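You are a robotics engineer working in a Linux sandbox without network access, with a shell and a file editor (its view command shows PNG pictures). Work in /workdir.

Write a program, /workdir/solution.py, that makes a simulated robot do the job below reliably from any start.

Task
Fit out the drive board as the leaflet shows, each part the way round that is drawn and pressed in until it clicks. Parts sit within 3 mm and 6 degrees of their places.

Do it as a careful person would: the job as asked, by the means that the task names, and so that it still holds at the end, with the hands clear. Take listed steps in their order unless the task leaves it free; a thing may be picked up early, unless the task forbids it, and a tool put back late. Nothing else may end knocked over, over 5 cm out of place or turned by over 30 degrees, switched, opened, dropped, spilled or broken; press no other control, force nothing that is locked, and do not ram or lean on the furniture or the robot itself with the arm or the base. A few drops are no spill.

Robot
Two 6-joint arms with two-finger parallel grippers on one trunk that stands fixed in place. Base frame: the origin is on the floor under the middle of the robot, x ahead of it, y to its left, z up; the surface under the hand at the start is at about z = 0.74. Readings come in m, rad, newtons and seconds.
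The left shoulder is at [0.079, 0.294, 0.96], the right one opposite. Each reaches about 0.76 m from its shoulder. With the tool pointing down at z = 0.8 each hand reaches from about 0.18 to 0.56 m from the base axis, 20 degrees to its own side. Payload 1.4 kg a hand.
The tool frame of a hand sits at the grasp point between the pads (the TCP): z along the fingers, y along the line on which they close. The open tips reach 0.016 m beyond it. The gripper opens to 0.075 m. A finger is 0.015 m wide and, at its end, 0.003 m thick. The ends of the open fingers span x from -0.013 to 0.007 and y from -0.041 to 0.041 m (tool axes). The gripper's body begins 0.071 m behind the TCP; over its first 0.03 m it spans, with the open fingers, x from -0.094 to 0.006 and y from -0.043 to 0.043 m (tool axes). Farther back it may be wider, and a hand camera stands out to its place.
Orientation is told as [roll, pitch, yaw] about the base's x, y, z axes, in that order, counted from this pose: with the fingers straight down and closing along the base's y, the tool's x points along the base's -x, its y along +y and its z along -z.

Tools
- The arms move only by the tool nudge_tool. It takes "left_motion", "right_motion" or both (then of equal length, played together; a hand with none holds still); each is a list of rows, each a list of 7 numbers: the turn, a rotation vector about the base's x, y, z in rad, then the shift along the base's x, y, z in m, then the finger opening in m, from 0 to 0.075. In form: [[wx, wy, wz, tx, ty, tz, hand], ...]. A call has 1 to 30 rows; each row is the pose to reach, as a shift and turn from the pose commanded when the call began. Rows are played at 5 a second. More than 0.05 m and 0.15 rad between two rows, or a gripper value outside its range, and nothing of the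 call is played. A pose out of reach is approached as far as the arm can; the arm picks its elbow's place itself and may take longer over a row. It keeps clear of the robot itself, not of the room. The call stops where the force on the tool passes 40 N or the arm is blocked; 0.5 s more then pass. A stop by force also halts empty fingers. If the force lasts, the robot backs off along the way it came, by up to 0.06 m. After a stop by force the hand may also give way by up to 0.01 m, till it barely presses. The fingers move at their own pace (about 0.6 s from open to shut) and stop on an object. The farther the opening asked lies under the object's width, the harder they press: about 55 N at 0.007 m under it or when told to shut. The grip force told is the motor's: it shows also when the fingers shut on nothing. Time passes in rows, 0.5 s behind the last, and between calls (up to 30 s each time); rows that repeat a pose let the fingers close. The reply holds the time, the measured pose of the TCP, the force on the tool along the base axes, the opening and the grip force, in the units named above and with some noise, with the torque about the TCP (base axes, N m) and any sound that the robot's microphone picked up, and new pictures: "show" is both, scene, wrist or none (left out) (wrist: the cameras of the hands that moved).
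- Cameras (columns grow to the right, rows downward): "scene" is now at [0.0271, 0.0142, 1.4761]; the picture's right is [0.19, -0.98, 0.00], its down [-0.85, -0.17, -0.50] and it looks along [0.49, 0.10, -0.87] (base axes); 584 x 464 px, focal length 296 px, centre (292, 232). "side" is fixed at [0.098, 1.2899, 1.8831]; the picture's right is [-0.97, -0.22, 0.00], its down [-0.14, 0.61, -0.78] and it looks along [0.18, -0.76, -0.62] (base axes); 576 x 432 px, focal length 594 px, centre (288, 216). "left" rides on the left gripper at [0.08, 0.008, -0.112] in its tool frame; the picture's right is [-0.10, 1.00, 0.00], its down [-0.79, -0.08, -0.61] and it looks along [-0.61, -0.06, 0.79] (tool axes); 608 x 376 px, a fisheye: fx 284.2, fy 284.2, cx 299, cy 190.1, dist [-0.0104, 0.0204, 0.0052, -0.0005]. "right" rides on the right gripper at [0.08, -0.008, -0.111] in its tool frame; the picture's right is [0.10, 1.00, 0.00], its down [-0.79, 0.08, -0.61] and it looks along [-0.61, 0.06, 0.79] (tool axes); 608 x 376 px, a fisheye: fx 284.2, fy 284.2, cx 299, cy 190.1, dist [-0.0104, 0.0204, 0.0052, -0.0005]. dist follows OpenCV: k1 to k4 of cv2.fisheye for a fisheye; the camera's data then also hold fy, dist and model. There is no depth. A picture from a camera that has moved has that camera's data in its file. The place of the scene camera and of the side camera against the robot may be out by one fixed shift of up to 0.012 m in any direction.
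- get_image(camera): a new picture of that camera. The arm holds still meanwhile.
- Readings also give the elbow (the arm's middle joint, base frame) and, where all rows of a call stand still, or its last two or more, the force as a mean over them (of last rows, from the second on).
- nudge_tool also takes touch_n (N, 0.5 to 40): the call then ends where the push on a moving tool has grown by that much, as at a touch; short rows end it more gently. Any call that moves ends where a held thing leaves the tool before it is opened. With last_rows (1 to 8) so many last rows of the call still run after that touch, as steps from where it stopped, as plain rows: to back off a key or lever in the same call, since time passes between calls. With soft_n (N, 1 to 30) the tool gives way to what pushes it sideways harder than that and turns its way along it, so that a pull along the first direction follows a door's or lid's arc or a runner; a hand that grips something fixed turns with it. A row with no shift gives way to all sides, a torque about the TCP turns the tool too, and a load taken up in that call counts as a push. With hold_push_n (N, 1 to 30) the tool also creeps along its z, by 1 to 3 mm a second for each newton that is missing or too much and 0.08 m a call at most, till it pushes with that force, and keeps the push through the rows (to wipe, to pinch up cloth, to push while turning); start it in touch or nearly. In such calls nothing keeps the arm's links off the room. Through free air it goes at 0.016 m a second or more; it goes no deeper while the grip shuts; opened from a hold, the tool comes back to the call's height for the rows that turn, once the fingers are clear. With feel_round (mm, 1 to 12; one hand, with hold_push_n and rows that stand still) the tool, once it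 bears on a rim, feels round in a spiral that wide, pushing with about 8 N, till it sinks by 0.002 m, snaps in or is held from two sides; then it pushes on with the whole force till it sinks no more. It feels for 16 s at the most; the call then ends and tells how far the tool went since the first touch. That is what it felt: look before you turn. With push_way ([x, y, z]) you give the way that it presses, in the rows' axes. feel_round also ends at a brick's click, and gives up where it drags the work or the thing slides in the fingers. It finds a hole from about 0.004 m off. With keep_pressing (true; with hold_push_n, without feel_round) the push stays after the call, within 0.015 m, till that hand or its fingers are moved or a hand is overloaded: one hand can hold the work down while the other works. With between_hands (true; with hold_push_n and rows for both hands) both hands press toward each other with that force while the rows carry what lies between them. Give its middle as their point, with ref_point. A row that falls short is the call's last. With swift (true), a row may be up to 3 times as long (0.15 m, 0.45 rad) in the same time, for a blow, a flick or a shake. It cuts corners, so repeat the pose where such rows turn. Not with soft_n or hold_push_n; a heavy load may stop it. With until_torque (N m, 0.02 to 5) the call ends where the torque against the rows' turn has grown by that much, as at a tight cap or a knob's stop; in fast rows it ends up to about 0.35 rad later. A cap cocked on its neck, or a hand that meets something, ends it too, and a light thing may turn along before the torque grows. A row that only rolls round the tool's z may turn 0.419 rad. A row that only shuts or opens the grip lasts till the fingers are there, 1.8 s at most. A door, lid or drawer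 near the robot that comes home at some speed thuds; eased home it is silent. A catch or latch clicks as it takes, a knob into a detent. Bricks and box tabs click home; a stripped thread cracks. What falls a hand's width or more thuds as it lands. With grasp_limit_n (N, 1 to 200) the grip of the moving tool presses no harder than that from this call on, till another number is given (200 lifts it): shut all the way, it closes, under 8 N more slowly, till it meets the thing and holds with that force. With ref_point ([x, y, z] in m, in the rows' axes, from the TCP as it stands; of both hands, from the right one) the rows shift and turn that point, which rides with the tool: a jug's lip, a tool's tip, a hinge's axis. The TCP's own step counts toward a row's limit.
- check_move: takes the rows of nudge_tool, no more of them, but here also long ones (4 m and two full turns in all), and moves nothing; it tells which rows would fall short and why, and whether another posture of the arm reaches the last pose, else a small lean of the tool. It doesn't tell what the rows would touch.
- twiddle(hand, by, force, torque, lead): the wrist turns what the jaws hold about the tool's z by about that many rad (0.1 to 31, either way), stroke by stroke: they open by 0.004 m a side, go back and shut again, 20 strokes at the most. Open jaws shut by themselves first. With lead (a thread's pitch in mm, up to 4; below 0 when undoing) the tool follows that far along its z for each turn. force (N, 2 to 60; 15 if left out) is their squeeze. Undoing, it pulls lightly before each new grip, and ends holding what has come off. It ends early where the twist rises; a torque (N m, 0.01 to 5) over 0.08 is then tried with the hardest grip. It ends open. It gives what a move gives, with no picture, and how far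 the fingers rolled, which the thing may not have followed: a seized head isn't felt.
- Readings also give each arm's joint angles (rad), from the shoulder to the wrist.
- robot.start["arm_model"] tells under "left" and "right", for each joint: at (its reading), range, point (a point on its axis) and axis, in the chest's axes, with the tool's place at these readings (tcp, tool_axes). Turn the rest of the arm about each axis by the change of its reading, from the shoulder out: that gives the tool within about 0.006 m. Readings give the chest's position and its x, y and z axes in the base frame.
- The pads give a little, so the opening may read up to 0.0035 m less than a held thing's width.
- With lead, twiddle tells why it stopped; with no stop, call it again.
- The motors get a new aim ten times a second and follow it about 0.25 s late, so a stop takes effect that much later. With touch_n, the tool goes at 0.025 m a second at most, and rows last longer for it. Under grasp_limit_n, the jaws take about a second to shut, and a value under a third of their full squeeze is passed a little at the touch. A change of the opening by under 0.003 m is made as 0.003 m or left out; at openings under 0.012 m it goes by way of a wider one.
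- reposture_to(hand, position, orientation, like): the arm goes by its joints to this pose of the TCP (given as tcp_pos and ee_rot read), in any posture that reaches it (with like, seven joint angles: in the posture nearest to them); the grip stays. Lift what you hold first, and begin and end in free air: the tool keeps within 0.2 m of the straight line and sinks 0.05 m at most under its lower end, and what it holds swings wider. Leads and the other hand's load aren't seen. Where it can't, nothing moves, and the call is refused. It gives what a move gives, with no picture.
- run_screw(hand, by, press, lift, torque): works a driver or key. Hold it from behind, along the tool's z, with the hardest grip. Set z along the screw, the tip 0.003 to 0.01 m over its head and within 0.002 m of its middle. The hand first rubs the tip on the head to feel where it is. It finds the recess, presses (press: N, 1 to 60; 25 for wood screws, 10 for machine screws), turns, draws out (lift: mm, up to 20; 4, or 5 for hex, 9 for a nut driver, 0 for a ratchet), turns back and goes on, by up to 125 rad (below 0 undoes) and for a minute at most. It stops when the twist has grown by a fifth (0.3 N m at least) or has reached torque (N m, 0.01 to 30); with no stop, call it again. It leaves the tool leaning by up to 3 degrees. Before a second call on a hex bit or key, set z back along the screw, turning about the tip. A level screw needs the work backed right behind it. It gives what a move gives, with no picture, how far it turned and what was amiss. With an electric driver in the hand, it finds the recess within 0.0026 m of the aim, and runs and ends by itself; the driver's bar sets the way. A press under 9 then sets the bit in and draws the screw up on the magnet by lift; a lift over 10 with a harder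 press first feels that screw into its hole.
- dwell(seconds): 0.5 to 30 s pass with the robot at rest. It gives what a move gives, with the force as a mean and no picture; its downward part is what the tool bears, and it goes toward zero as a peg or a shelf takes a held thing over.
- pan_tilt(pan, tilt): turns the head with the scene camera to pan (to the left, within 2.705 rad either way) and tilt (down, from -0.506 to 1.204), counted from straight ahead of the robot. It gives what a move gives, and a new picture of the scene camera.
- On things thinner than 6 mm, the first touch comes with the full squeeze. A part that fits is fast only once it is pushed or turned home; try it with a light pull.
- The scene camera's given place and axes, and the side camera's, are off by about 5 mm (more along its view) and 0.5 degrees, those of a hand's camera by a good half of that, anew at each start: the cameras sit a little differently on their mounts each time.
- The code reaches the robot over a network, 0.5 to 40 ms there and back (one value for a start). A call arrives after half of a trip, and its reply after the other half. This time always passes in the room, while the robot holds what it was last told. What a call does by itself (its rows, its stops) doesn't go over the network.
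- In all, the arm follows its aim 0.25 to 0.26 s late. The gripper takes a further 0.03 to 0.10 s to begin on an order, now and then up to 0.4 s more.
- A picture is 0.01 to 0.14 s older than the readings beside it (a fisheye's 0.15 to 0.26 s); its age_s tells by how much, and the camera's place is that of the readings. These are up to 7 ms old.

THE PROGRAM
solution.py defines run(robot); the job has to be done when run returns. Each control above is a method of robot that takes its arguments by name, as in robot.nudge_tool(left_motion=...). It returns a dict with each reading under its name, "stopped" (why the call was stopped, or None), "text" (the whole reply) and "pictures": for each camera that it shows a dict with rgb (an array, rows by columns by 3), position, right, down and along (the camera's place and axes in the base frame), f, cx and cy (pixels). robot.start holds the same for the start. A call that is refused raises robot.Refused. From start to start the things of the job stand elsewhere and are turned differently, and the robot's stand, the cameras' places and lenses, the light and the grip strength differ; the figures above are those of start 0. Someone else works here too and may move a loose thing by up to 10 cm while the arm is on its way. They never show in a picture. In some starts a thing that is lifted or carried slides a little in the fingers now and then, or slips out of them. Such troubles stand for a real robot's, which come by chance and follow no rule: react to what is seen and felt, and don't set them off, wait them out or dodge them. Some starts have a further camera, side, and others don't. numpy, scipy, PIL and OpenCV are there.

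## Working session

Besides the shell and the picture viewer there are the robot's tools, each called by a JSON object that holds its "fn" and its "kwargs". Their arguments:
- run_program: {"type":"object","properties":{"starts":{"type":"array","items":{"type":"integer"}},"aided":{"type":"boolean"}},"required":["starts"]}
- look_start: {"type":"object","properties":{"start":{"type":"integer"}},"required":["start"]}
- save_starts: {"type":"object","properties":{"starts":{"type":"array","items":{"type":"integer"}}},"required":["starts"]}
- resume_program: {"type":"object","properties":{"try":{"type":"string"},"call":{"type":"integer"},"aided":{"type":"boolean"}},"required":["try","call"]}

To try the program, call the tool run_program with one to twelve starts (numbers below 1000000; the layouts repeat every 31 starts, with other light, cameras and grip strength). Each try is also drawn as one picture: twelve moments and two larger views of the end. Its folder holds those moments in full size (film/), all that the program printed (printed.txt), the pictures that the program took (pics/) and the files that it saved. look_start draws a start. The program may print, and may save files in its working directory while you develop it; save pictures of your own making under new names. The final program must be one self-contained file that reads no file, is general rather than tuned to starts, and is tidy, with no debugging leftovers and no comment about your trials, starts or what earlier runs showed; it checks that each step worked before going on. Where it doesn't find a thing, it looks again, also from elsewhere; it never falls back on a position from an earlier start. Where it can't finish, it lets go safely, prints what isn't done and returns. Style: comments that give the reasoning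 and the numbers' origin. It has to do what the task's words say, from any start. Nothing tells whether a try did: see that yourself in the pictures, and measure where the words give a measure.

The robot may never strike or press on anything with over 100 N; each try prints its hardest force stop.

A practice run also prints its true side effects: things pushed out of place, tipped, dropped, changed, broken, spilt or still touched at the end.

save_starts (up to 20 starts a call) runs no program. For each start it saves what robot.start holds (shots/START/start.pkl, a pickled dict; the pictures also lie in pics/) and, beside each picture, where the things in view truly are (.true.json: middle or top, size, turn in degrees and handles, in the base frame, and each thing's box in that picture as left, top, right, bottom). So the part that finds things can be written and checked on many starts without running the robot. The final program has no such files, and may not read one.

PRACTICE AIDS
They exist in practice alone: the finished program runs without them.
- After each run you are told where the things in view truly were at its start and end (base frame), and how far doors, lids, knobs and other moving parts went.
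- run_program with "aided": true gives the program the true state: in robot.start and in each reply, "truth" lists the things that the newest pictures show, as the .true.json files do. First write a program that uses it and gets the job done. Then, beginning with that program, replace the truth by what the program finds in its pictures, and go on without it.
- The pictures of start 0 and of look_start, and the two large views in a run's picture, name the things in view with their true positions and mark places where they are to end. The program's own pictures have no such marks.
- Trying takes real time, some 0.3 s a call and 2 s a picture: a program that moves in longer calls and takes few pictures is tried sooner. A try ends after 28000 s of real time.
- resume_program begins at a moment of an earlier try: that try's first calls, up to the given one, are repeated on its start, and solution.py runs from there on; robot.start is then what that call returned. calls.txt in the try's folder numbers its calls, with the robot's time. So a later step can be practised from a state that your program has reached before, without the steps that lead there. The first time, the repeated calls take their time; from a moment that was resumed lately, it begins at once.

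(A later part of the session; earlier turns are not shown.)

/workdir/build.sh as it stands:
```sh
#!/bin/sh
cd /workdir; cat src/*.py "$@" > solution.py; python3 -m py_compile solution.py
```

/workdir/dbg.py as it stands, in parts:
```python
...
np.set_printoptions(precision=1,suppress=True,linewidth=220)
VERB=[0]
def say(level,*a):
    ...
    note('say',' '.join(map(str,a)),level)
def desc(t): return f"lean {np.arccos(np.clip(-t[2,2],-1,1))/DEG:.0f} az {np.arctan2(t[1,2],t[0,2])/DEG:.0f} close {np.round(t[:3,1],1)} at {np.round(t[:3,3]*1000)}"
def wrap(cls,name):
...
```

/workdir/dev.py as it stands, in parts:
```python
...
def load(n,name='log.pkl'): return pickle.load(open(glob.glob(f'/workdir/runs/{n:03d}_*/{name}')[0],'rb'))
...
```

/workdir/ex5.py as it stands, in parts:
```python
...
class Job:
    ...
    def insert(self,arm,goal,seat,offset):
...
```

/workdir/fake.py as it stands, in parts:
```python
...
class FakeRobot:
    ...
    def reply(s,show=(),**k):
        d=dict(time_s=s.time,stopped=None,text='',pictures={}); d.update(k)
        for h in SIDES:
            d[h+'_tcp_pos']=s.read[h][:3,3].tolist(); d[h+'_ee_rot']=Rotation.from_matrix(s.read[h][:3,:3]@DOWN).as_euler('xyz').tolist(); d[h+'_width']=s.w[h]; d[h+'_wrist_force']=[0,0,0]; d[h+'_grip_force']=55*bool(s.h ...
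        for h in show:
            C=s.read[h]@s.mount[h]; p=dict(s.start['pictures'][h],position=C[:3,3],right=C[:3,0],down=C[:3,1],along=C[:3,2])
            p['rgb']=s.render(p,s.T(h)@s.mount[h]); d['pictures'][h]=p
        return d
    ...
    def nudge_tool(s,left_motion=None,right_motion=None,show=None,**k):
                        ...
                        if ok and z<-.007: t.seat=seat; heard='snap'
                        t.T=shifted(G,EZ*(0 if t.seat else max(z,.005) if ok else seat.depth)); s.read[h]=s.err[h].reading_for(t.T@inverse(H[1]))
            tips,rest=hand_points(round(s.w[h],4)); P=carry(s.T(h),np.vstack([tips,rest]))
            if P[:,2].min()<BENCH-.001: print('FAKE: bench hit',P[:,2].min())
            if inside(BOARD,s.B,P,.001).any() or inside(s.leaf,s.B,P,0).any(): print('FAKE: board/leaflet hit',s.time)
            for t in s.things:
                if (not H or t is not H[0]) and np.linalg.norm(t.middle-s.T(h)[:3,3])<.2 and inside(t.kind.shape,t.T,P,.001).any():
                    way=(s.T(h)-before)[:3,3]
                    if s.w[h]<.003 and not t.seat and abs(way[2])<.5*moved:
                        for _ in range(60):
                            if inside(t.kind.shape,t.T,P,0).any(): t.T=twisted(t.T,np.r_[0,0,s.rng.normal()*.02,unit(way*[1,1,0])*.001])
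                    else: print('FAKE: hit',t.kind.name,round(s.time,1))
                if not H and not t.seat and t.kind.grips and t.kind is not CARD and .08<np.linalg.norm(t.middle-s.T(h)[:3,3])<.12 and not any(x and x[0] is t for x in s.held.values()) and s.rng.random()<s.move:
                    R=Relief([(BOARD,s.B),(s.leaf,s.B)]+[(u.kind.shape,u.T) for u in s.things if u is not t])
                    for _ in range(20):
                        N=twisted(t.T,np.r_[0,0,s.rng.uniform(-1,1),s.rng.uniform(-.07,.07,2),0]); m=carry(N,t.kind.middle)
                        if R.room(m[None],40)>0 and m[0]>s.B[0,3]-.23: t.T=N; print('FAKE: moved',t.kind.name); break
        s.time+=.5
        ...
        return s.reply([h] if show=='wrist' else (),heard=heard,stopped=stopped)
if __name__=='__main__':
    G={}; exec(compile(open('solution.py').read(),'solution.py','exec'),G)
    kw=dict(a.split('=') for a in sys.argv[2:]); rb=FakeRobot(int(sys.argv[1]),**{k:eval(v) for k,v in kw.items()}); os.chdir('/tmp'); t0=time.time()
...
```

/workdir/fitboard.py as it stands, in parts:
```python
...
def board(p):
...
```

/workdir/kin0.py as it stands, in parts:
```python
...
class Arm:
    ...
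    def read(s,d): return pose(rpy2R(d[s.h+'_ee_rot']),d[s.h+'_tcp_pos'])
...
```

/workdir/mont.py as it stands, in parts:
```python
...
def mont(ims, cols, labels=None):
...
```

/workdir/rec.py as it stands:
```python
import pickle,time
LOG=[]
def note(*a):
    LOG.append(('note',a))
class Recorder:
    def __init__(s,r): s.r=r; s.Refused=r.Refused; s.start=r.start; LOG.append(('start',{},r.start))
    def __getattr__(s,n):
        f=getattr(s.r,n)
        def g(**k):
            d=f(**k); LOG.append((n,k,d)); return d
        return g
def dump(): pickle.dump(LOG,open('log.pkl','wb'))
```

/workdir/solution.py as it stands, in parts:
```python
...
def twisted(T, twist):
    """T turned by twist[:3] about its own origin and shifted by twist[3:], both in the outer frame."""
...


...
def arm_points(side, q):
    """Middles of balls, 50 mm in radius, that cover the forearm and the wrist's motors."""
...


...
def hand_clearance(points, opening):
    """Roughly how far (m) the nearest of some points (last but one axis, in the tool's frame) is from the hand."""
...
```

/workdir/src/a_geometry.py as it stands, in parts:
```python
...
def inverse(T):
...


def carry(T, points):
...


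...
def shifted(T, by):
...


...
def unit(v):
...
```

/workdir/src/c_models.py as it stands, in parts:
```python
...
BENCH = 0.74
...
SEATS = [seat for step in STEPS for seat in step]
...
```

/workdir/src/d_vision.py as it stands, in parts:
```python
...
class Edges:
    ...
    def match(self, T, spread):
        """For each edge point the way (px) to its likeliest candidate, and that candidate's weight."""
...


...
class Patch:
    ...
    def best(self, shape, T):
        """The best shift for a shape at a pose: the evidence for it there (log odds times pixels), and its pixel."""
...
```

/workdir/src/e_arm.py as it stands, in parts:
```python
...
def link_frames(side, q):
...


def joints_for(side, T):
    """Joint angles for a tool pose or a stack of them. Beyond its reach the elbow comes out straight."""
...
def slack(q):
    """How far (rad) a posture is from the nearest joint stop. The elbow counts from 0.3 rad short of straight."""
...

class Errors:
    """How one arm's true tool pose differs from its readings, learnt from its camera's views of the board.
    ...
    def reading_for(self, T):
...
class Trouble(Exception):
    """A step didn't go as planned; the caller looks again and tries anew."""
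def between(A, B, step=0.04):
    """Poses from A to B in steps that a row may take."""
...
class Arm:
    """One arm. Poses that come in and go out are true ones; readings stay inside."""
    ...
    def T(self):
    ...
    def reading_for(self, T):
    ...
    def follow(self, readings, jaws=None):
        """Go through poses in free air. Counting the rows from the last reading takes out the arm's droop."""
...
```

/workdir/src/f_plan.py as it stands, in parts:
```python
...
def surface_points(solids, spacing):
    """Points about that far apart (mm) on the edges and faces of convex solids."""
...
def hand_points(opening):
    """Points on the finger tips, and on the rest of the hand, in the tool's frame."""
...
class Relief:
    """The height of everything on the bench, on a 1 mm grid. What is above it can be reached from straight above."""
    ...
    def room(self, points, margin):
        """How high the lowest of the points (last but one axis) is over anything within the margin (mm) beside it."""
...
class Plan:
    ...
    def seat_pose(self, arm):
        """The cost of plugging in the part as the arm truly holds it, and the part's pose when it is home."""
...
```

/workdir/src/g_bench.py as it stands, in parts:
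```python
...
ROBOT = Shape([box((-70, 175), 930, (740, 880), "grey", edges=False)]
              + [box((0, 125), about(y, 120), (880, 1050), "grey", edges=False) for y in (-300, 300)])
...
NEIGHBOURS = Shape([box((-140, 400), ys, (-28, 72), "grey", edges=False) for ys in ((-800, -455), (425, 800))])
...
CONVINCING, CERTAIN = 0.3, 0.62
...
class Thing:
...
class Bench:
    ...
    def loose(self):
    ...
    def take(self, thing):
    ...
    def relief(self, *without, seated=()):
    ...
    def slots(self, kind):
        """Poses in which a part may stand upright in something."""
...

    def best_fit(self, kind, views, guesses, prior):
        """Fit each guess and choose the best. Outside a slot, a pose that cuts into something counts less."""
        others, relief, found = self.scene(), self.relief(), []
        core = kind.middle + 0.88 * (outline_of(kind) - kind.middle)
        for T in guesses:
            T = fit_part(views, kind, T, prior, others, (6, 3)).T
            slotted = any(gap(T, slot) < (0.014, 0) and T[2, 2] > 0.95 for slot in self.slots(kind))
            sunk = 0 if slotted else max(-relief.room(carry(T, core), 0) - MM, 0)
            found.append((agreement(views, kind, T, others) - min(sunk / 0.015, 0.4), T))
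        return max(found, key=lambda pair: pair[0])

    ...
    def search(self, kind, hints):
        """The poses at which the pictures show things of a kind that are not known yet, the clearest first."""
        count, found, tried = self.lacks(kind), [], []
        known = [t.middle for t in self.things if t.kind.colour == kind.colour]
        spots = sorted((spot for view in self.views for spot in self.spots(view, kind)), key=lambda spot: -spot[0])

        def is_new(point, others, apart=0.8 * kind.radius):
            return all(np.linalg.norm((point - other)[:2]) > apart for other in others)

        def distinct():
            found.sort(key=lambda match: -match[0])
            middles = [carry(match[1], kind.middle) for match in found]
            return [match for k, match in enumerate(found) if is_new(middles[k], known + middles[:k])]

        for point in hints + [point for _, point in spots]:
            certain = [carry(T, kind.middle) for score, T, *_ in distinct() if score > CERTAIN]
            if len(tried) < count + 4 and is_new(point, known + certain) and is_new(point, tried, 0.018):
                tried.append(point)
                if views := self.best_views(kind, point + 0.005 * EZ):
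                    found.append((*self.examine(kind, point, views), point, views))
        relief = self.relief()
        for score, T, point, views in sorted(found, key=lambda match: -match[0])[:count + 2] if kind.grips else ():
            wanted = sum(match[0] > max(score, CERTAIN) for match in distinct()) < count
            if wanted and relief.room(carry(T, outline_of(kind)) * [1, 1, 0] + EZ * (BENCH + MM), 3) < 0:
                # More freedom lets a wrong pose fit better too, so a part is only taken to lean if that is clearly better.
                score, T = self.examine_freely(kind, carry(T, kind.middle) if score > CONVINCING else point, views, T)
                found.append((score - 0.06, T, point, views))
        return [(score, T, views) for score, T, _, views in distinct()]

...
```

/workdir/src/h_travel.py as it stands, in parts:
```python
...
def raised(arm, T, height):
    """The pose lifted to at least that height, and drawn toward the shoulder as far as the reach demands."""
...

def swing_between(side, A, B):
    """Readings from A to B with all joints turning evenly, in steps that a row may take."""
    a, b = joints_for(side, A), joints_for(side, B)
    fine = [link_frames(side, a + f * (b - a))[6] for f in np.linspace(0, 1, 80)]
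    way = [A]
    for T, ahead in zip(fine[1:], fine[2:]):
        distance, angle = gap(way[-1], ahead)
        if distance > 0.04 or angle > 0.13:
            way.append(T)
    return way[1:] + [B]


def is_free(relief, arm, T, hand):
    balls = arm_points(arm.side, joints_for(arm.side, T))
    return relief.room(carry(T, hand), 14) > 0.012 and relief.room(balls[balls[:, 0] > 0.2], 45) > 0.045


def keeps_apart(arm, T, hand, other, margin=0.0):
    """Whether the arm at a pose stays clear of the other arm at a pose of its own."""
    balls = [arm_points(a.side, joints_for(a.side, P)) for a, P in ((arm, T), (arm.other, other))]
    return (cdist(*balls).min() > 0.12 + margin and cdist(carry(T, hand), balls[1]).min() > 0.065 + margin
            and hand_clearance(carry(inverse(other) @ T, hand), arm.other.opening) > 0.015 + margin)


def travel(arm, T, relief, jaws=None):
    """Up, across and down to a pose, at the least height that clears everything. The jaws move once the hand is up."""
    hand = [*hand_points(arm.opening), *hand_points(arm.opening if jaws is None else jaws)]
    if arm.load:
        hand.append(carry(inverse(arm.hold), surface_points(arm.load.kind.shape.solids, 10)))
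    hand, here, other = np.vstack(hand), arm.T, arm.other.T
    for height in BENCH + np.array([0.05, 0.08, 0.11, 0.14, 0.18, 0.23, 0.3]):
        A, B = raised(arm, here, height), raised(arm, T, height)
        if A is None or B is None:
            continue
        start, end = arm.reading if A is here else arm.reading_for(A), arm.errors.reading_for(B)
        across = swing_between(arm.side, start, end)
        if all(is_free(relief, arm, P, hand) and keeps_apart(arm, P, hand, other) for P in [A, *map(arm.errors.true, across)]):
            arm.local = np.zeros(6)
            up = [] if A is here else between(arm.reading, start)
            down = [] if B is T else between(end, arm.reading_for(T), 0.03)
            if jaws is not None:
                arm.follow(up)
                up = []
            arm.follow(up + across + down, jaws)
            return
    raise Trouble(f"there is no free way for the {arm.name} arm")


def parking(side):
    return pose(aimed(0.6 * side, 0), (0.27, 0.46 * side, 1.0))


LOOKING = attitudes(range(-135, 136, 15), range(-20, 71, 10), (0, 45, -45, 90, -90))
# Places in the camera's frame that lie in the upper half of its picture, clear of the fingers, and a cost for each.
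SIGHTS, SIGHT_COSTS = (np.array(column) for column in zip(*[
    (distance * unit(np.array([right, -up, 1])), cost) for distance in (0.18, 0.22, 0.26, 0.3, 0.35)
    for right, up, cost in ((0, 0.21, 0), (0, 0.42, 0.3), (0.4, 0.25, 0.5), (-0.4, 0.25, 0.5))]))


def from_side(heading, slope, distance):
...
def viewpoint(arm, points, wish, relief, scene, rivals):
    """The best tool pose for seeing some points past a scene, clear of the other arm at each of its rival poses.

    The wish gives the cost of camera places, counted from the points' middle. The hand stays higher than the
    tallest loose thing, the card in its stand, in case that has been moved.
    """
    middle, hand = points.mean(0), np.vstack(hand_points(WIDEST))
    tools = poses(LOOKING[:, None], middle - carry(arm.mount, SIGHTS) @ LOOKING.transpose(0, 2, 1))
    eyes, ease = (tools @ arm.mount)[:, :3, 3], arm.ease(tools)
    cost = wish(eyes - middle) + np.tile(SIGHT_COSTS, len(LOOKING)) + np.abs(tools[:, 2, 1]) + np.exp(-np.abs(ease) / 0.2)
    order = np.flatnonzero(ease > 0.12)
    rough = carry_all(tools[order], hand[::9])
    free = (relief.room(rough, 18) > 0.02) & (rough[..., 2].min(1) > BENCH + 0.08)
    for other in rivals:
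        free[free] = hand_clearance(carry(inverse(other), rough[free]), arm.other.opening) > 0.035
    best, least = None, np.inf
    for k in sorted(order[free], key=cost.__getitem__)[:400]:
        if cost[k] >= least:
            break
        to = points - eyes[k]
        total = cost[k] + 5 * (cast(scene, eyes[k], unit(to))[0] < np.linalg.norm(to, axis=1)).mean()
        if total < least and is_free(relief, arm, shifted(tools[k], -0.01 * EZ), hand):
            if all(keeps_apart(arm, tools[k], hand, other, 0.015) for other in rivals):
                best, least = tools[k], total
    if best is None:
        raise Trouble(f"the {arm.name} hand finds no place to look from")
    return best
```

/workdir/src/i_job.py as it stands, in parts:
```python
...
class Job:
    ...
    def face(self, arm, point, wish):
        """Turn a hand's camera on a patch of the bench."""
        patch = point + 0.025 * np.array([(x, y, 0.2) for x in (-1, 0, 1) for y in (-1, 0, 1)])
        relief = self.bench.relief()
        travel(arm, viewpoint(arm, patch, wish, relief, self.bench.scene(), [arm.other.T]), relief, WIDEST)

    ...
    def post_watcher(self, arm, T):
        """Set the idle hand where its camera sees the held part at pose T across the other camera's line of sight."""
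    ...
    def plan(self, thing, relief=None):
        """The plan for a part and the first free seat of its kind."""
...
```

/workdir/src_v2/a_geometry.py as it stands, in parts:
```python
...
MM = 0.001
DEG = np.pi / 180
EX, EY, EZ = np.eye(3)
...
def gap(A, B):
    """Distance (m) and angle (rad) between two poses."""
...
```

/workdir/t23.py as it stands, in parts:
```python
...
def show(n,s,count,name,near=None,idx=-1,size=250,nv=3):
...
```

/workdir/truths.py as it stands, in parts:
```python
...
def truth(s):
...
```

```bash
cd /workdir && python3 - <<'E'
import re
p='src/g_bench.py'; s=open(p).read()
s=s.replace('''    def best_fit(self, kind, views, guesses, prior):
        """Fit each guess and choose the best. Outside a slot, a pose that cuts into something counts less."""''','''    def is_slotted(self, kind, T):
        return T[2, 2] > 0.97 and any(gap(T, slot)[0] < 0.014 for slot in self.slots(kind))

    def best_fit(self, kind, views, guesses, prior):
        """Fit each guess and choose the best. Outside a slot, a pose that cuts into something counts less."""''')
s=s.replace('''            slotted = any(gap(T, slot) < (0.014, 0) and T[2, 2] > 0.95 for slot in self.slots(kind))
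            sunk = 0 if slotted else max(-relief.room(carry(T, core), 0) - MM, 0)
''','''            sunk = 0 if self.is_slotted(kind, T) else max(-relief.room(carry(T, core), 0) - MM, 0)
''')
s=s.replace('''            wanted = sum(match[0] > max(score, CERTAIN) for match in distinct()) < count
''','''            settling = [match for match in distinct() if match[0] > (CONVINCING if self.is_slotted(kind, match[1]) else CERTAIN)]
            wanted = sum(match[0] > score or self.is_slotted(kind, match[1]) for match in settling) < count
''')
open(p,'w').write(s)
E
(python3 t22.py 12 8 16 12 > /tmp/a.txt 2>&1 &) ; python3 t22.py 12 8 19 14; sleep 5; cat /tmp/a.txt
```

```text
19 78s scr 77 | fus 95 | car 76 | pro 41 | red 81 79 76 | pur 88 81 79 (0.30) | blu 79 | gre 86 | yel 74 | loo 93 | rel 94 83 FACING ['216', '261', '287', '144', '128', '145']
14 92s scr 78![13. -1.  1.] y-0 t0/0 | fus 77 | car 68 | pro 41 | red 70 70 53 | pur 77 68 67 | blu 82 | gre 82 | yel 45 | loo 91 | rel 84 81 FACING ['196', '261', '96', '139', '139', '89']
16 73s scr 74 | fus 90 (0.54) | car 74 (0.25) | pro 35 | red 68 63 62 | pur 80 77 65 | blu 77 | gre 77 | yel 92 | loo 105 | rel 104 80 FACING ['256', '102', '276', '171', '260', '155']
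12 77s scr 73 | fus 90 (0.27) | car 66 | pro 76 | red 84 80 77 | pur 79 75 71 (0.37) | blu 80 | gre 69 | yel 75 | loo 88 | rel 90 89 FACING ['256', '228', '216', '75', '146', '123']
```

```bash
cd /workdir && cat > /tmp/x.py <<'E'
import sys; sys.path.insert(0,'/workdir')
from t23 import *
ims=show(12,16,8,'processor card',size=400)+show(12,19,8,'processor card',size=400)+show(12,14,8,'processor card',size=400)
cv2.imwrite('v/a.png',mont(ims,3))
for s in (16,19,14): print([t for t in truth(s) if 'card' in t['name']])
E
python3 /tmp/x.py
```

```text
[{'name': 'processor card', 'centre': [0.594, -0.152, 0.776], 'size': [0.08, 0.012, 0.056], 'yaw': -67.0, 'tilt': 1, 'foot_top_z': [0.748, 0.804], 'box': [114, 236, 148, 271]}, {'name': 'card stand', 'centre': [0.597, -0.151, 0.748], 'size': [0.084, 0.044, 0.016], 'yaw': -67.0, 'tilt': 0, 'foot_top_z': [0.74, 0.756], 'box': [119, 225, 157, 253]}]
[{'name': 'processor card', 'centre': [0.49, -0.193, 0.776], 'size': [0.08, 0.012, 0.056], 'yaw': -95.0, 'tilt': 1, 'foot_top_z': [0.748, 0.804], 'box': [72, 211, 111, 234]}, {'name': 'card stand', 'centre': [0.493, -0.193, 0.748], 'size': [0.084, 0.044, 0.016], 'yaw': -95.0, 'tilt': 0, 'foot_top_z': [0.74, 0.756], 'box': [81, 199, 118, 217]}]
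[{'name': 'processor card', 'centre': [0.533, -0.221, 0.776], 'size': [0.08, 0.012, 0.056], 'yaw': -56.0, 'tilt': 1, 'foot_top_z': [0.748, 0.804], 'box': [75, 212, 100, 252]}, {'name': 'card stand', 'centre': [0.535, -0.219, 0.748], 'size': [0.084, 0.044, 0.016], 'yaw': -56.0, 'tilt': 0, 'foot_top_z': [0.74, 0.756], 'box': [81, 200, 112, 235]}]
```

View /workdir/v/a.png

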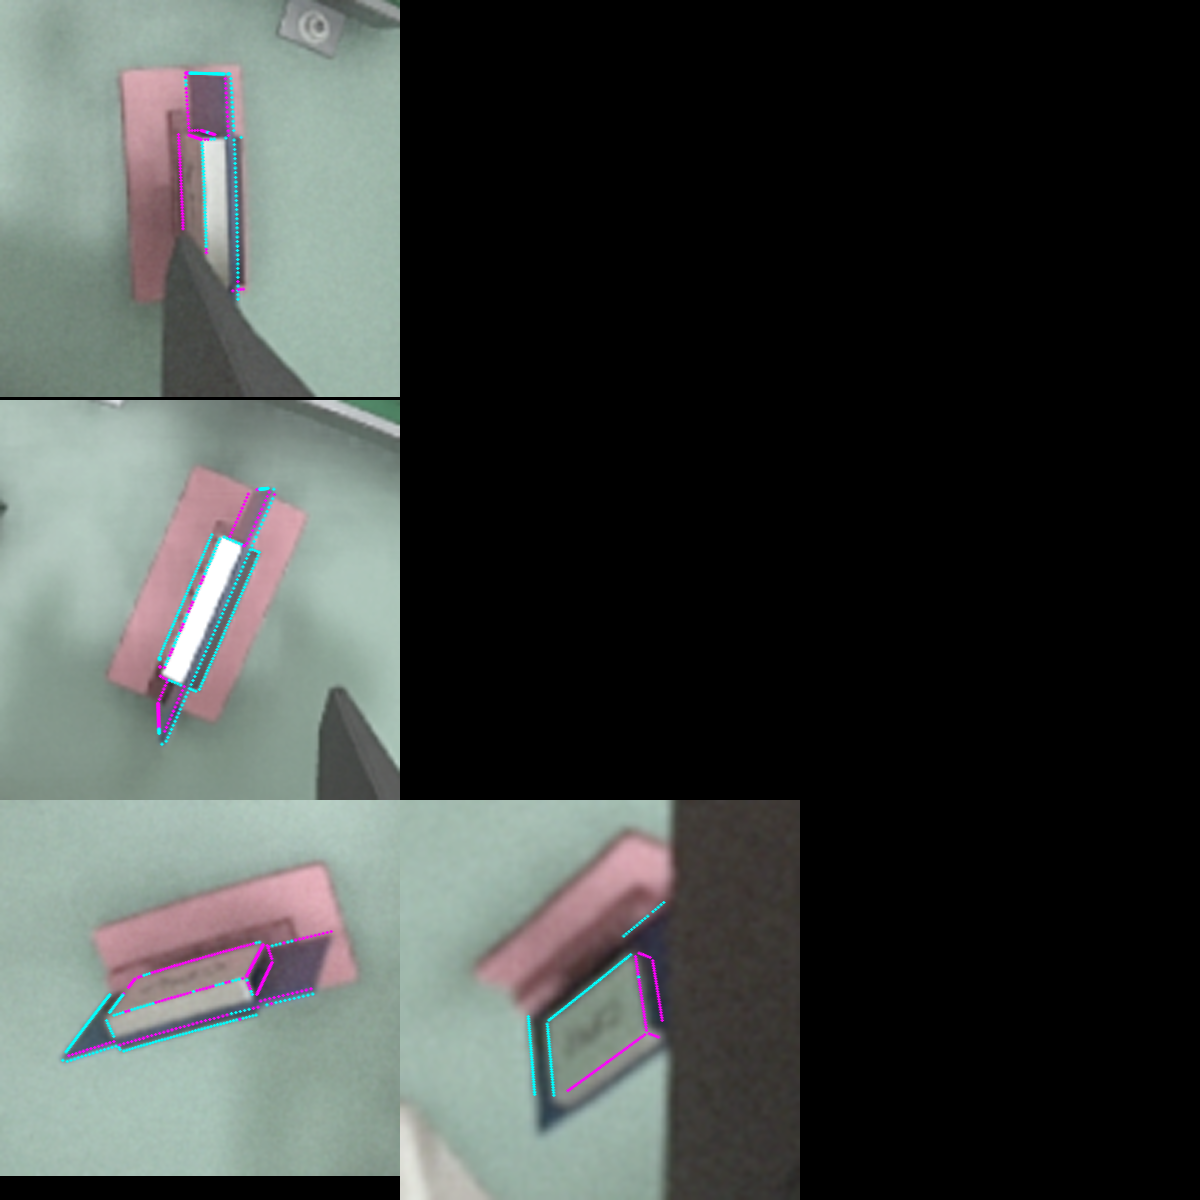

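```bash
cd /workdir && python3 - <<'E'
p='fake.py'; s=open(p).read()
s=s.replace('''                    if s.w[h]<.003 and not t.seat and abs(way[2])<.5*moved:
''','''                    if s.w[h]<.003 and not t.seat and (way[2]<-.5*moved or getattr(s,'drag',None) is t):
                        s.drag=t; t.T=twisted(t.T,np.r_[0,0,s.rng.normal()*.02,way*[1,1,0]*.9])
                    elif s.w[h]<.003 and not t.seat and abs(way[2])<.5*moved:
''')
open(p,'w').write(s)
E
./build.sh rec.py dbg.py && sed -i 's/^VERB=\[0\]/VERB=[1]/' solution.py && (timeout 560 python3 fake.py 17 > /tmp/a.txt 2>&1 &) ; timeout 560 python3 fake.py 4 > /tmp/b.txt 2>&1; sleep 2; cat /tmp/a.txt | cut -c1-170 | head -70; tail -20 /tmp/b.txt | cut -c1-200
```

```text
    raise Trouble(f"there is no free way for the {arm.name} arm")
Trouble: there is no free way for the left arm

t358 pass
Trying again: there is no free way for the left arm
t361 TROUBLE ^^^^^^^^^^^^^^^^^^^^^^^^^^^^^^^^^^^^^^^^^^^
  File "solution.py", line 1627, in travel
    raise Trouble(f"there is no free way for the {arm.name} arm")
Trouble: there is no free way for the left arm

t361 stage lean 4 az -90 close [-1.  0.  0.] at [263. -69. 758.]
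t369 take yellow fuse left cost 3.2  at [259. 236. 745.]
t380 grasp left lean 20 az -147 close [-0.5  0.8  0. ] at [255. 233. 759.] w 30.0/29.0
t382 pass
t395 grasp right lean 51 az 66 close [0.2 0.6 0.8] at [355.  56. 862.] w 10.0/9.0
t401 plug fuse right lean 12 az 0 close [-0.  1.  0.] at [388.  70. 806.]
  watcher True eye [  8. 271. 149.] lean 50 az -90 close [1. 0. 0.] at [392. 204. 921.]
  lined [-0.1  0.3 -0.  -0.1 -0.  -0. ] looks 4
Not done: green fuse (fuse), relay (brake), relay (power), loop jumper (stop loop)
FAKE seated 9 time 431.3999999999902 200.95742845535278
```

```bash
cd /workdir && sleep 20; cat /tmp/a.txt | cut -c1-150 | grep -v "^$" | head -90; grep -v "^$" /tmp/b.txt | grep -v "File\|raise\|Trouble:" | cut -c1-150 | head -70
```

```text
t37 take processor card right cost 1.1  at [ 483. -260.  776.]
t47 grasp right lean 24 az 99 close [-1.  -0.2  0. ] at [ 484. -266.  785.] w 11.8/10.8
t49 plug CPU right lean 24 az 90 close [-1. -0. -0.] at [519. -40. 806.]
  watcher True eye [-242.   75.   95.] lean 50 az -15 close [ 0.3  1.  -0. ] at [409.  -3. 862.]
  lined [ 0.  -0.1  0.   0.   0.1  0. ] looks 4
t70 take red driver right cost 0.7  at [302. 114. 755.]
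t81 grasp right lean 12 az 93 close [-1.  -0.1  0. ] at [302. 110. 774.] w 20.0/19.0
t83 plug axis 3 right lean 12 az 90 close [-1.  0.  0.] at [465. -18. 802.]
  watcher True eye [-127.  239.  139.] lean 50 az -60 close [0.9 0.5 0. ] at [399. 102. 902.]
  lined [-0.   0.1 -0.  -0.  -0.   0. ] looks 4
t103 take red driver right cost 1.6  at [253. 168. 755.]
t114 grasp right lean 30 az 123 close [-0.8 -0.5  0. ] at [255. 165. 773.] w 20.0/19.1
t116 plug axis 2 right lean 30 az 90 close [-1. -0. -0.] at [465.  21. 801.]
  watcher False eye [-265.  395.  338.] lean 0 az 23 close [-0.6  0.8 -0. ] at [ 270.  460. 1000.]
  lined [ 0. -0.  0. -0.  0.  0.] looks 2
t130 take red driver left cost 1.4  at [ 260. -198.  755.]
t145 grasp left lean 6 az -129 close [-0.8  0.6 -0. ] at [ 259. -199.  774.] w 20.0/19.0
t147 plug axis 1 left lean 6 az 90 close [ 1.  0. -0.] at [465.  66. 802.]
  watcher False eye [-265. -487.  337.] lean 0 az -86 close [ 0.6  0.8 -0. ] at [ 270. -460. 1000.]
  lined [-0.  0. -0.  0. -0.  0.] looks 2
t163 take purple driver right cost 0.7  at [ 417. -215.  753.]
t179 grasp right lean 0 az 57 close [-0.8 -0.5 -0. ] at [ 417. -215.  772.] w 20.0/19.0
t181 plug axis 4 right lean 0 az 90 close [-1. -0.  0.] at [465. -54. 800.]
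  watcher False eye [-265.  475.  338.] lean 0 az 23 close [-0.6  0.8 -0. ] at [ 270.  460. 1000.]
  lined [-0.  0. -0.  0. -0. -0.] looks 2
t194 take purple driver right cost 1.0  at [301. -96. 753.]
t200 grasp right lean 6 az -117 close [-0.9  0.5  0. ] at [301. -96. 772.] w 20.0/19.0
t202 plug axis 5 right lean 6 az 90 close [ 1.  0. -0.] at [465. -94. 800.]
  watcher False eye [-265.  515.  338.] lean 0 az 23 close [-0.6  0.8 -0. ] at [ 270.  460. 1000.]
  lined [-0.  0. -0. -0. -0. -0.] looks 2
t220 take purple driver right cost 0.6  at [235. -76. 753.]
t231 grasp right lean 6 az -106 close [-1.   0.3 -0. ] at [235. -76. 772.] w 20.0/19.0
t233 plug axis 6 right lean 6 az -180 close [-0.  1. -0.] at [ 464. -134.  800.]
  watcher True eye [ 14. 273. 135.] lean 40 az -90 close [1. 0. 0.] at [472.   6. 874.]
  lined [ 0.   0.3  0.  -0.1 -0.  -0. ] looks 4
t255 take blue fuse left cost 3.3  at [584. 194. 744.]
t269 grasp left lean 20 az -77 close [-1.  -0.2 -0. ] at [583. 195. 759.] w 30.0/28.0
t271 pass
t283 grasp right lean 51 az 74 close [0.2 0.6 0.8] at [356.  56. 862.] w 10.0/9.0
t289 plug fuse right lean 6 az -0 close [-0.  1. -0.] at [389.  14. 806.]
  watcher True eye [  7. 250.  90.] lean 60 az -90 close [1. 0. 0.] at [391. 128. 885.]
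  lined [ 0.   0.1  0.   0.   0.  -0.1] looks 4
t311 take green fuse right cost 4.2  at [273.  29. 745.]
t321 grasp right lean 4 az -172 close [-0.1  1.  -0. ] at [272.  29. 758.] w 30.0/28.0
t323 pass
Trying again: there is no free way for the left arm
t329 TROUBLE ^^^^^^^^^^^^^^^^^^^^^^^^^^^^^^^^^^^^^^^^^^^
t330 pass
Trying again: there is no free way for the left arm
t333 TROUBLE ^^^^^^^^^^^^^^^^^^^^^^^^^^^^^^^^^^^^^^^^^^^
t333 pass
Trying again: there is no free way for the left arm
t336 TROUBLE ^^^^^^^^^^^^^^^^^^^^^^^^^^^^^^^^^^^^^^^^^^^
t337 pass
Trying again: there is no free way for the left arm
t340 TROUBLE ^^^^^^^^^^^^^^^^^^^^^^^^^^^^^^^^^^^^^^^^^^^
t340 pass
Trying again: there is no free way for the left arm
t343 TROUBLE ^^^^^^^^^^^^^^^^^^^^^^^^^^^^^^^^^^^^^^^^^^^
t344 pass
Trying again: there is no free way for the left arm
t347 TROUBLE ^^^^^^^^^^^^^^^^^^^^^^^^^^^^^^^^^^^^^^^^^^^
t347 pass
Trying again: there is no free way for the left arm
t350 TROUBLE ^^^^^^^^^^^^^^^^^^^^^^^^^^^^^^^^^^^^^^^^^^^
t351 pass
Trying again: there is no free way for the left arm
t354 TROUBLE ^^^^^^^^^^^^^^^^^^^^^^^^^^^^^^^^^^^^^^^^^^^
t354 pass
Trying again: there is no free way for the left arm
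```

```bash
cd /workdir && cat > t24.py <<'E'
from fake import *
def setup(layout):
    rb=FakeRobot(layout); job=Job(rb); b=job.bench; b.board=rb.B; b.things=[Thing(t.kind,t.T) for t in rb.things]
    b.ground=Relief([(ROBOT,np.eye(4)),(NEIGHBOURS,b.board),(rb.leaf,b.board)])
    for e in rb.err.values(): e.values=Errors.USUAL.copy()
    return rb,job,b
def put(rb,arm,T):
    rb.read[arm.name]=rb.cmd[arm.name]=arm.errors.reading_for(T); arm.take(rb.reply()); arm.aim=arm.reading
def desc(t): return f"lean {np.arccos(np.clip(-t[2,2],-1,1))/DEG:.0f} az {np.arctan2(t[1,2],t[0,2])/DEG:.0f} close {np.round(t[:3,1],1)} at {np.round(t[:3,3]*1000)}"
if __name__=='__main__':
  import __main__
  for layout in map(int,sys.argv[1:]):
    rb,job,b=setup(layout); rng=np.random.default_rng(0); rb.nudge_tool=lambda **k: rb.reply()
    for seat in SEATS:
        thing=next(t for t in b.loose() if t.kind is seat.kind); b.take(thing); plan=job.plan(thing); H=plan.holds
        ks=np.argwhere(plan.seated<plan.seated.min()+1.2); txt=''
        for k,n in ks[rng.permutation(len(ks))[:4]]:
            arm=job.arms[k]; arm.load,arm.hold,arm.width,arm.meant=thing,H.T[n],H.width[n],n; rb.w[arm.name]=arm.width; rb.w[arm.other.name]=.075
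            _,goal=plan.seat_pose(arm); mouth=shifted(goal,EZ*seat.depth)
            put(rb,arm,shifted(mouth,.025*EZ)@arm.hold); put(rb,arm.other,parking(arm.other.side))
            res=[]; ov,ot=viewpoint,travel
            def vp(*a):
                res.append('novp'); r=ov(*a); res[-1]=r; return r
            g=Job.post_watcher.__globals__; g['viewpoint']=vp; Arm.follow=lambda *a,**k:None
            r=job.post_watcher(arm,mouth); g['viewpoint']=ov
            if r:
                eye=((res[0]@arm.other.mount)-mouth)[:3,3]; own=((mouth@arm.hold@arm.mount)-mouth)[:3,3]
                txt+=f" ok d{np.linalg.norm(eye)*1000:.0f} a{np.arccos(unit(eye)@unit(own))/DEG:.0f} e{np.arcsin(unit(eye)[2])/DEG:.0f} |"
            else: txt+=f" {'NOVP' if isinstance(res[0],str) else 'NOWAY'} {arm.name} {desc(arm.T)} |"
            arm.load=None
        print(seat.name,txt,flush=True)
        thing.T,thing.seat=b.board@seat.T,seat; b.things.append(thing)
E
timeout 500 python3 t24.py 4
```

```text
CPU  NOWAY right lean 0 az -155 close [ 1. -0. -0.] at [524. -36. 849.] | NOWAY right lean 18 az 90 close [ 1.  0. -0.] at [524. -41. 864.] | ok d270 a90 e21 | ok d312 a110 e30 |
axis 3  ok d305 a108 e27 | NOWAY right lean 24 az 90 close [-1. -0.  0.] at [470. -24. 832.] | ok d304 a100 e26 | ok d263 a83 e17 |
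axis 2  ok d263 a84 e17 | ok d305 a78 e26 | ok d263 a86 e17 | ok d263 a83 e17 |
axis 1  ok d305 a73 e26 | NOWAY right lean 24 az 90 close [-1. -0.  0.] at [470.  55. 836.] | NOWAY left lean 12 az -90 close [-1.  0.  0.] at [470.  60. 837.] | ok d305 a76 e26 |
axis 4  ok d263 a85 e17 | NOWAY right lean 18 az 90 close [-1. -0.  0.] at [470. -64. 831.] | ok d263 a81 e17 | NOWAY right lean 0 az -145 close [-1. -0.  0.] at [470. -60. 833.] |
axis 5  NOWAY right lean 6 az 90 close [-1. -0.  0.] at [ 470. -102.  833.] | NOWAY right lean 6 az -90 close [-1. -0.  0.] at [ 470. -101.  834.] | NOWAY right lean 6 az 90 close [ 1.  0. -0.] at [470. -99. 834.] | ok d305 a77 e26 |
axis 6  NOWAY right lean 0 az -164 close [ 1.  0. -0.] at [ 470. -140.  830.] | NOWAY right lean 6 az -90 close [-1. -0.  0.] at [ 470. -141.  830.] | NOWAY right lean 6 az 90 close [ 1.  0. -0.] at [ 470. -139.  834.] | NOWAY right lean 6 az -90 close [ 1.  0. -0.] at [ 470. -138.  830.] |
fuse  ok d266 a75 e20 | ok d266 a80 e20 | ok d264 a84 e12 | ok d267 a77 e20 |
fuse  ok d309 a68 e28 | ok d310 a64 e28 | ok d310 a65 e28 | ok d309 a64 e28 |
fuse  NOWAY left lean 12 az 180 close [-0.  1.  0.] at [394.  64. 839.] | ok d309 a74 e28 | ok d309 a79 e29 | ok d310 a64 e28 |
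brake  ok d309 a86 e28 | ok d309 a63 e28 | ok d359 a86 e28 | ok d266 a71 e18 |
power  ok d362 a92 e38 | ok d266 a62 e19 | ok d266 a60 e18 | NOWAY right lean 12 az -90 close [-1. -0.  0.] at [397. -90. 848.] |
stop loop  ok d265 a52 e19 | NOWAY right lean 0 az -161 close [ 1.  0. -0.] at [ 397. -142.  823.] | ok d308 a72 e27 | ok d308 a85 e27 |
```

```bash
cd /workdir && python3 - <<'E'
p='src/h_travel.py'; s=open(p).read()
a=s.index('def swing_between'); b=s.index('def is_free')
s=s[:a]+'''def swing_between(side, A, B, bulge):
    """Readings from A to B in steps that a row may take. All joints turn evenly, with a bulge added on the way."""
    a, b = joints_for(side, A), joints_for(side, B)
    share = np.linspace(0, 1, 80)[:, None]
    joints = a + share * (b - a) + np.sin(np.pi * share) * bulge
    if slack(joints).min() < min(slack(a), slack(b), 0.1) - 0.01:
        return None
    way, last = [], A
    for T, ahead in itertools.pairwise(link_frames(side, q)[6] for q in joints[1:]):
        distance, angle = gap(last, ahead)
        if distance > 0.04 or angle > 0.13:
            way.append(last := T)
    return way + [B]


'''+s[b:]
a=s.index('def travel'); b=s.index('def parking')
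s=s[:a]+'''def travel(arm, T, relief, jaws=None):
    """Up, across and down to a pose, at the least height that clears everything. The jaws move once the hand is up.

    If the direct ways are barred, as by the other arm, ever wider detours are tried.
    """
    hand = [*hand_points(arm.opening), *hand_points(arm.opening if jaws is None else jaws)]
    if arm.load:
        hand.append(carry(inverse(arm.hold), surface_points(arm.load.kind.shape.solids, 10)))
    hand, here, other, ends = np.vstack(hand), arm.T, arm.other.T, []

    def is_clear(P):
        return is_free(relief, arm, P, hand) and keeps_apart(arm, P, hand, other)

    for height in BENCH + np.array([0.05, 0.08, 0.11, 0.14, 0.18, 0.23, 0.3]):
        A, B = raised(arm, here, height), raised(arm, T, height)
        if A is not None and B is not None and is_clear(A) and is_clear(B):
            if all(keeps_apart(arm, P, hand, other, -0.01) for P in between(here, A) + between(B, T)):
                ends.append((A, B))
    bulges = np.random.default_rng(0).normal(size=(120, 6)) * np.linspace(0.15, 0.6, 120)[:, None]
    for (A, B), bulge in [(pair, 0) for pair in ends] + list(zip(itertools.cycle(ends), bulges)):
        start, end = arm.reading if A is here else arm.reading_for(A), arm.errors.reading_for(B)
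        across = swing_between(arm.side, start, end, bulge)
        if across and all(map(is_clear, map(arm.errors.true, across[-2::-1]))):
            arm.local = np.zeros(6)
            up = [] if A is here else between(arm.reading, start)
            down = [] if B is T else between(end, arm.reading_for(T), 0.03)
            if jaws is not None:
                arm.follow(up)
                up = []
            arm.follow(up + across + down, jaws)
            return
    raise Trouble(f"there is no free way for the {arm.name} arm")


'''+s[b:]
open(p,'w').write(s)
E
python3 --version; time timeout 500 python3 t24.py 4
```

```text
Python 3.13.15
CPU  ok d270 a61 e21 | ok d270 a67 e21 | ok d270 a90 e21 | ok d312 a110 e30 |
axis 3  ok d305 a108 e27 | ok d261 a84 e17 | ok d304 a100 e26 | ok d263 a83 e17 |
axis 2  ok d263 a84 e17 | ok d305 a78 e26 | ok d263 a86 e17 | ok d263 a83 e17 |
axis 1  ok d305 a73 e26 | ok d261 a84 e17 | ok d261 a71 e17 | ok d305 a76 e26 |
axis 4  ok d263 a85 e17 | ok d262 a82 e18 | ok d263 a81 e17 | ok d262 a90 e16 |
axis 5  ok d262 a87 e18 | ok d302 a89 e16 | ok d262 a71 e17 | ok d305 a77 e26 |
axis 6  ok d262 a71 e17 | ok d302 a90 e16 | ok d262 a71 e17 | ok d262 a72 e17 |
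fuse  ok d266 a75 e20 | ok d266 a80 e20 | ok d264 a84 e12 | ok d267 a77 e20 |
fuse  ok d309 a68 e28 | ok d310 a64 e28 | ok d310 a65 e28 | ok d309 a64 e28 |
fuse  ok d310 a41 e29 | ok d309 a74 e28 | ok d309 a79 e29 | ok d310 a64 e28 |
brake  ok d309 a86 e28 | ok d309 a63 e28 | ok d359 a86 e28 | ok d266 a71 e18 |
power  ok d362 a92 e38 | ok d266 a62 e19 | ok d266 a60 e18 | ok d358 a76 e27 |
stop loop  ok d265 a52 e19 | ok d269 a30 e32 | ok d308 a72 e27 | ok d308 a85 e27 |
real	0m34.257s
user	0m33.986s
sys	0m0.265s
```

```bash
cd /workdir && python3 - <<'E'
p='src/h_travel.py'; s=open(p).read()
a=s.index('def keeps_apart'); b=s.index('def travel')
s=s[:a]+'''def apartness(arm, T, hand, other):
    """How much farther (m) than it should the arm at a pose stays from the other arm at a pose of its own."""
    balls = [arm_points(a.side, joints_for(a.side, P)) for a, P in ((arm, T), (arm.other, other))]
    return min(cdist(*balls).min() - 0.12, cdist(carry(T, hand), balls[1]).min() - 0.065,
               hand_clearance(carry(inverse(other) @ T, hand), arm.other.opening) - 0.015)


'''+s[b:]
s=s.replace('''    def is_clear(P):
        return is_free(relief, arm, P, hand) and keeps_apart(arm, P, hand, other)
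''','''    # Where the hands are close at the start or at the goal, it is enough that they come no closer.
    least = min(0, *(apartness(arm, P, hand, other) - 0.003 for P in (here, T)))

    def is_clear(P):
        return is_free(relief, arm, P, hand) and apartness(arm, P, hand, other) > least
''')
s=s.replace('''if all(keeps_apart(arm, P, hand, other, -0.01) for P in between(here, A) + between(B, T)):''','''if all(apartness(arm, P, hand, other) > least - 0.005 for P in between(here, A) + between(B, T)):''')
s=s.replace('''if all(keeps_apart(arm, tools[k], hand, other, 0.015) for other in rivals):''','''if all(apartness(arm, tools[k], hand, other) > 0.015 for other in rivals):''')
s=s.replace("other, ends = np.vstack(hand), arm.T, arm.other.T, []\n\n","other, ends = np.vstack(hand), arm.T, arm.other.T, []\n")
open(p,'w').write(s)
E
grep -n keeps_apart src/*.py
cat > fk.sh <<'E'
#!/bin/sh
# fk.sh "layout opts" "layout opts"
cd /workdir; cat src/*.py rec.py dbg.py | sed 's/^VERB=\[0\]/VERB=[1]/' > /tmp/fakesol.py
i=0; for a in "$@"; do i=$((i+1)); echo "$a"; done | xargs -P2 -I{} sh -c 'timeout 1500 python3 -u fake.py {} > "/tmp/f_$(echo {} | tr -d " =.").txt" 2>&1'
for a in "$@"; do echo "== $a"; grep -E "FAKE|Trying|Giving|Not done|Error|slide|seek|no click|watcher False|aside|stage|File" "/tmp/f_$(echo $a | tr -d " =.").txt" | cut -c1-150 | head -${N:-22}; done
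E
chmod +x fk.sh; sed -i "s#open('solution.py').read()#open('/tmp/fakesol.py').read()#" fake.py; ./fk.sh 4 17 14 20
```

```text
Still running in the background as job /tmp/bash_jobs.1000/69cad03ce204 (pid 4623).
```

```bash
cat /tmp/bash_jobs.1000/69cad03ce204/stdout
```

```text
== 4
t595 stage lean 48 az -90 close [ 1.  0. -0.] at [265. 124. 758.]
FAKE seated 13 time 674.6000000000104 272.6851885318756
== 17
t258 stage lean 6 az -150 close [-0.5  0.9 -0. ] at [279.  -8. 772.]
t390 stage lean 16 az -90 close [-1.  0.  0.] at [263. 195. 759.]
FAKE seated 13 time 745.8000000000216 290.5355942249298
== 14
t153 stage lean 12 az 180 close [0. 1. 0.] at [252. 109. 772.]
Trying again: the right hand didn't get the relay as meant
  File "solution.py", line 1855, in grasp
t572 seek ['relay']
Trying again: the right hand didn't get the relay as meant
  File "solution.py", line 1855, in grasp
t594 seek ['relay']
Trying again: the right hand didn't get the relay as meant
  File "solution.py", line 1855, in grasp
t616 seek ['relay']
Trying again: the right hand didn't get the relay as meant
  File "solution.py", line 1855, in grasp
t638 seek ['relay']
FAKE seated 13 time 776.5000000000263 382.8278765678406
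== 20
t607 stage lean 24 az 90 close [-1.  0.  0.] at [265. 159. 763.]
FAKE seated 13 time 689.3000000000129 326.15338039398193
```

```bash
cd /workdir && ./build.sh rec.py dbg.py
```

```text
(no output)
```

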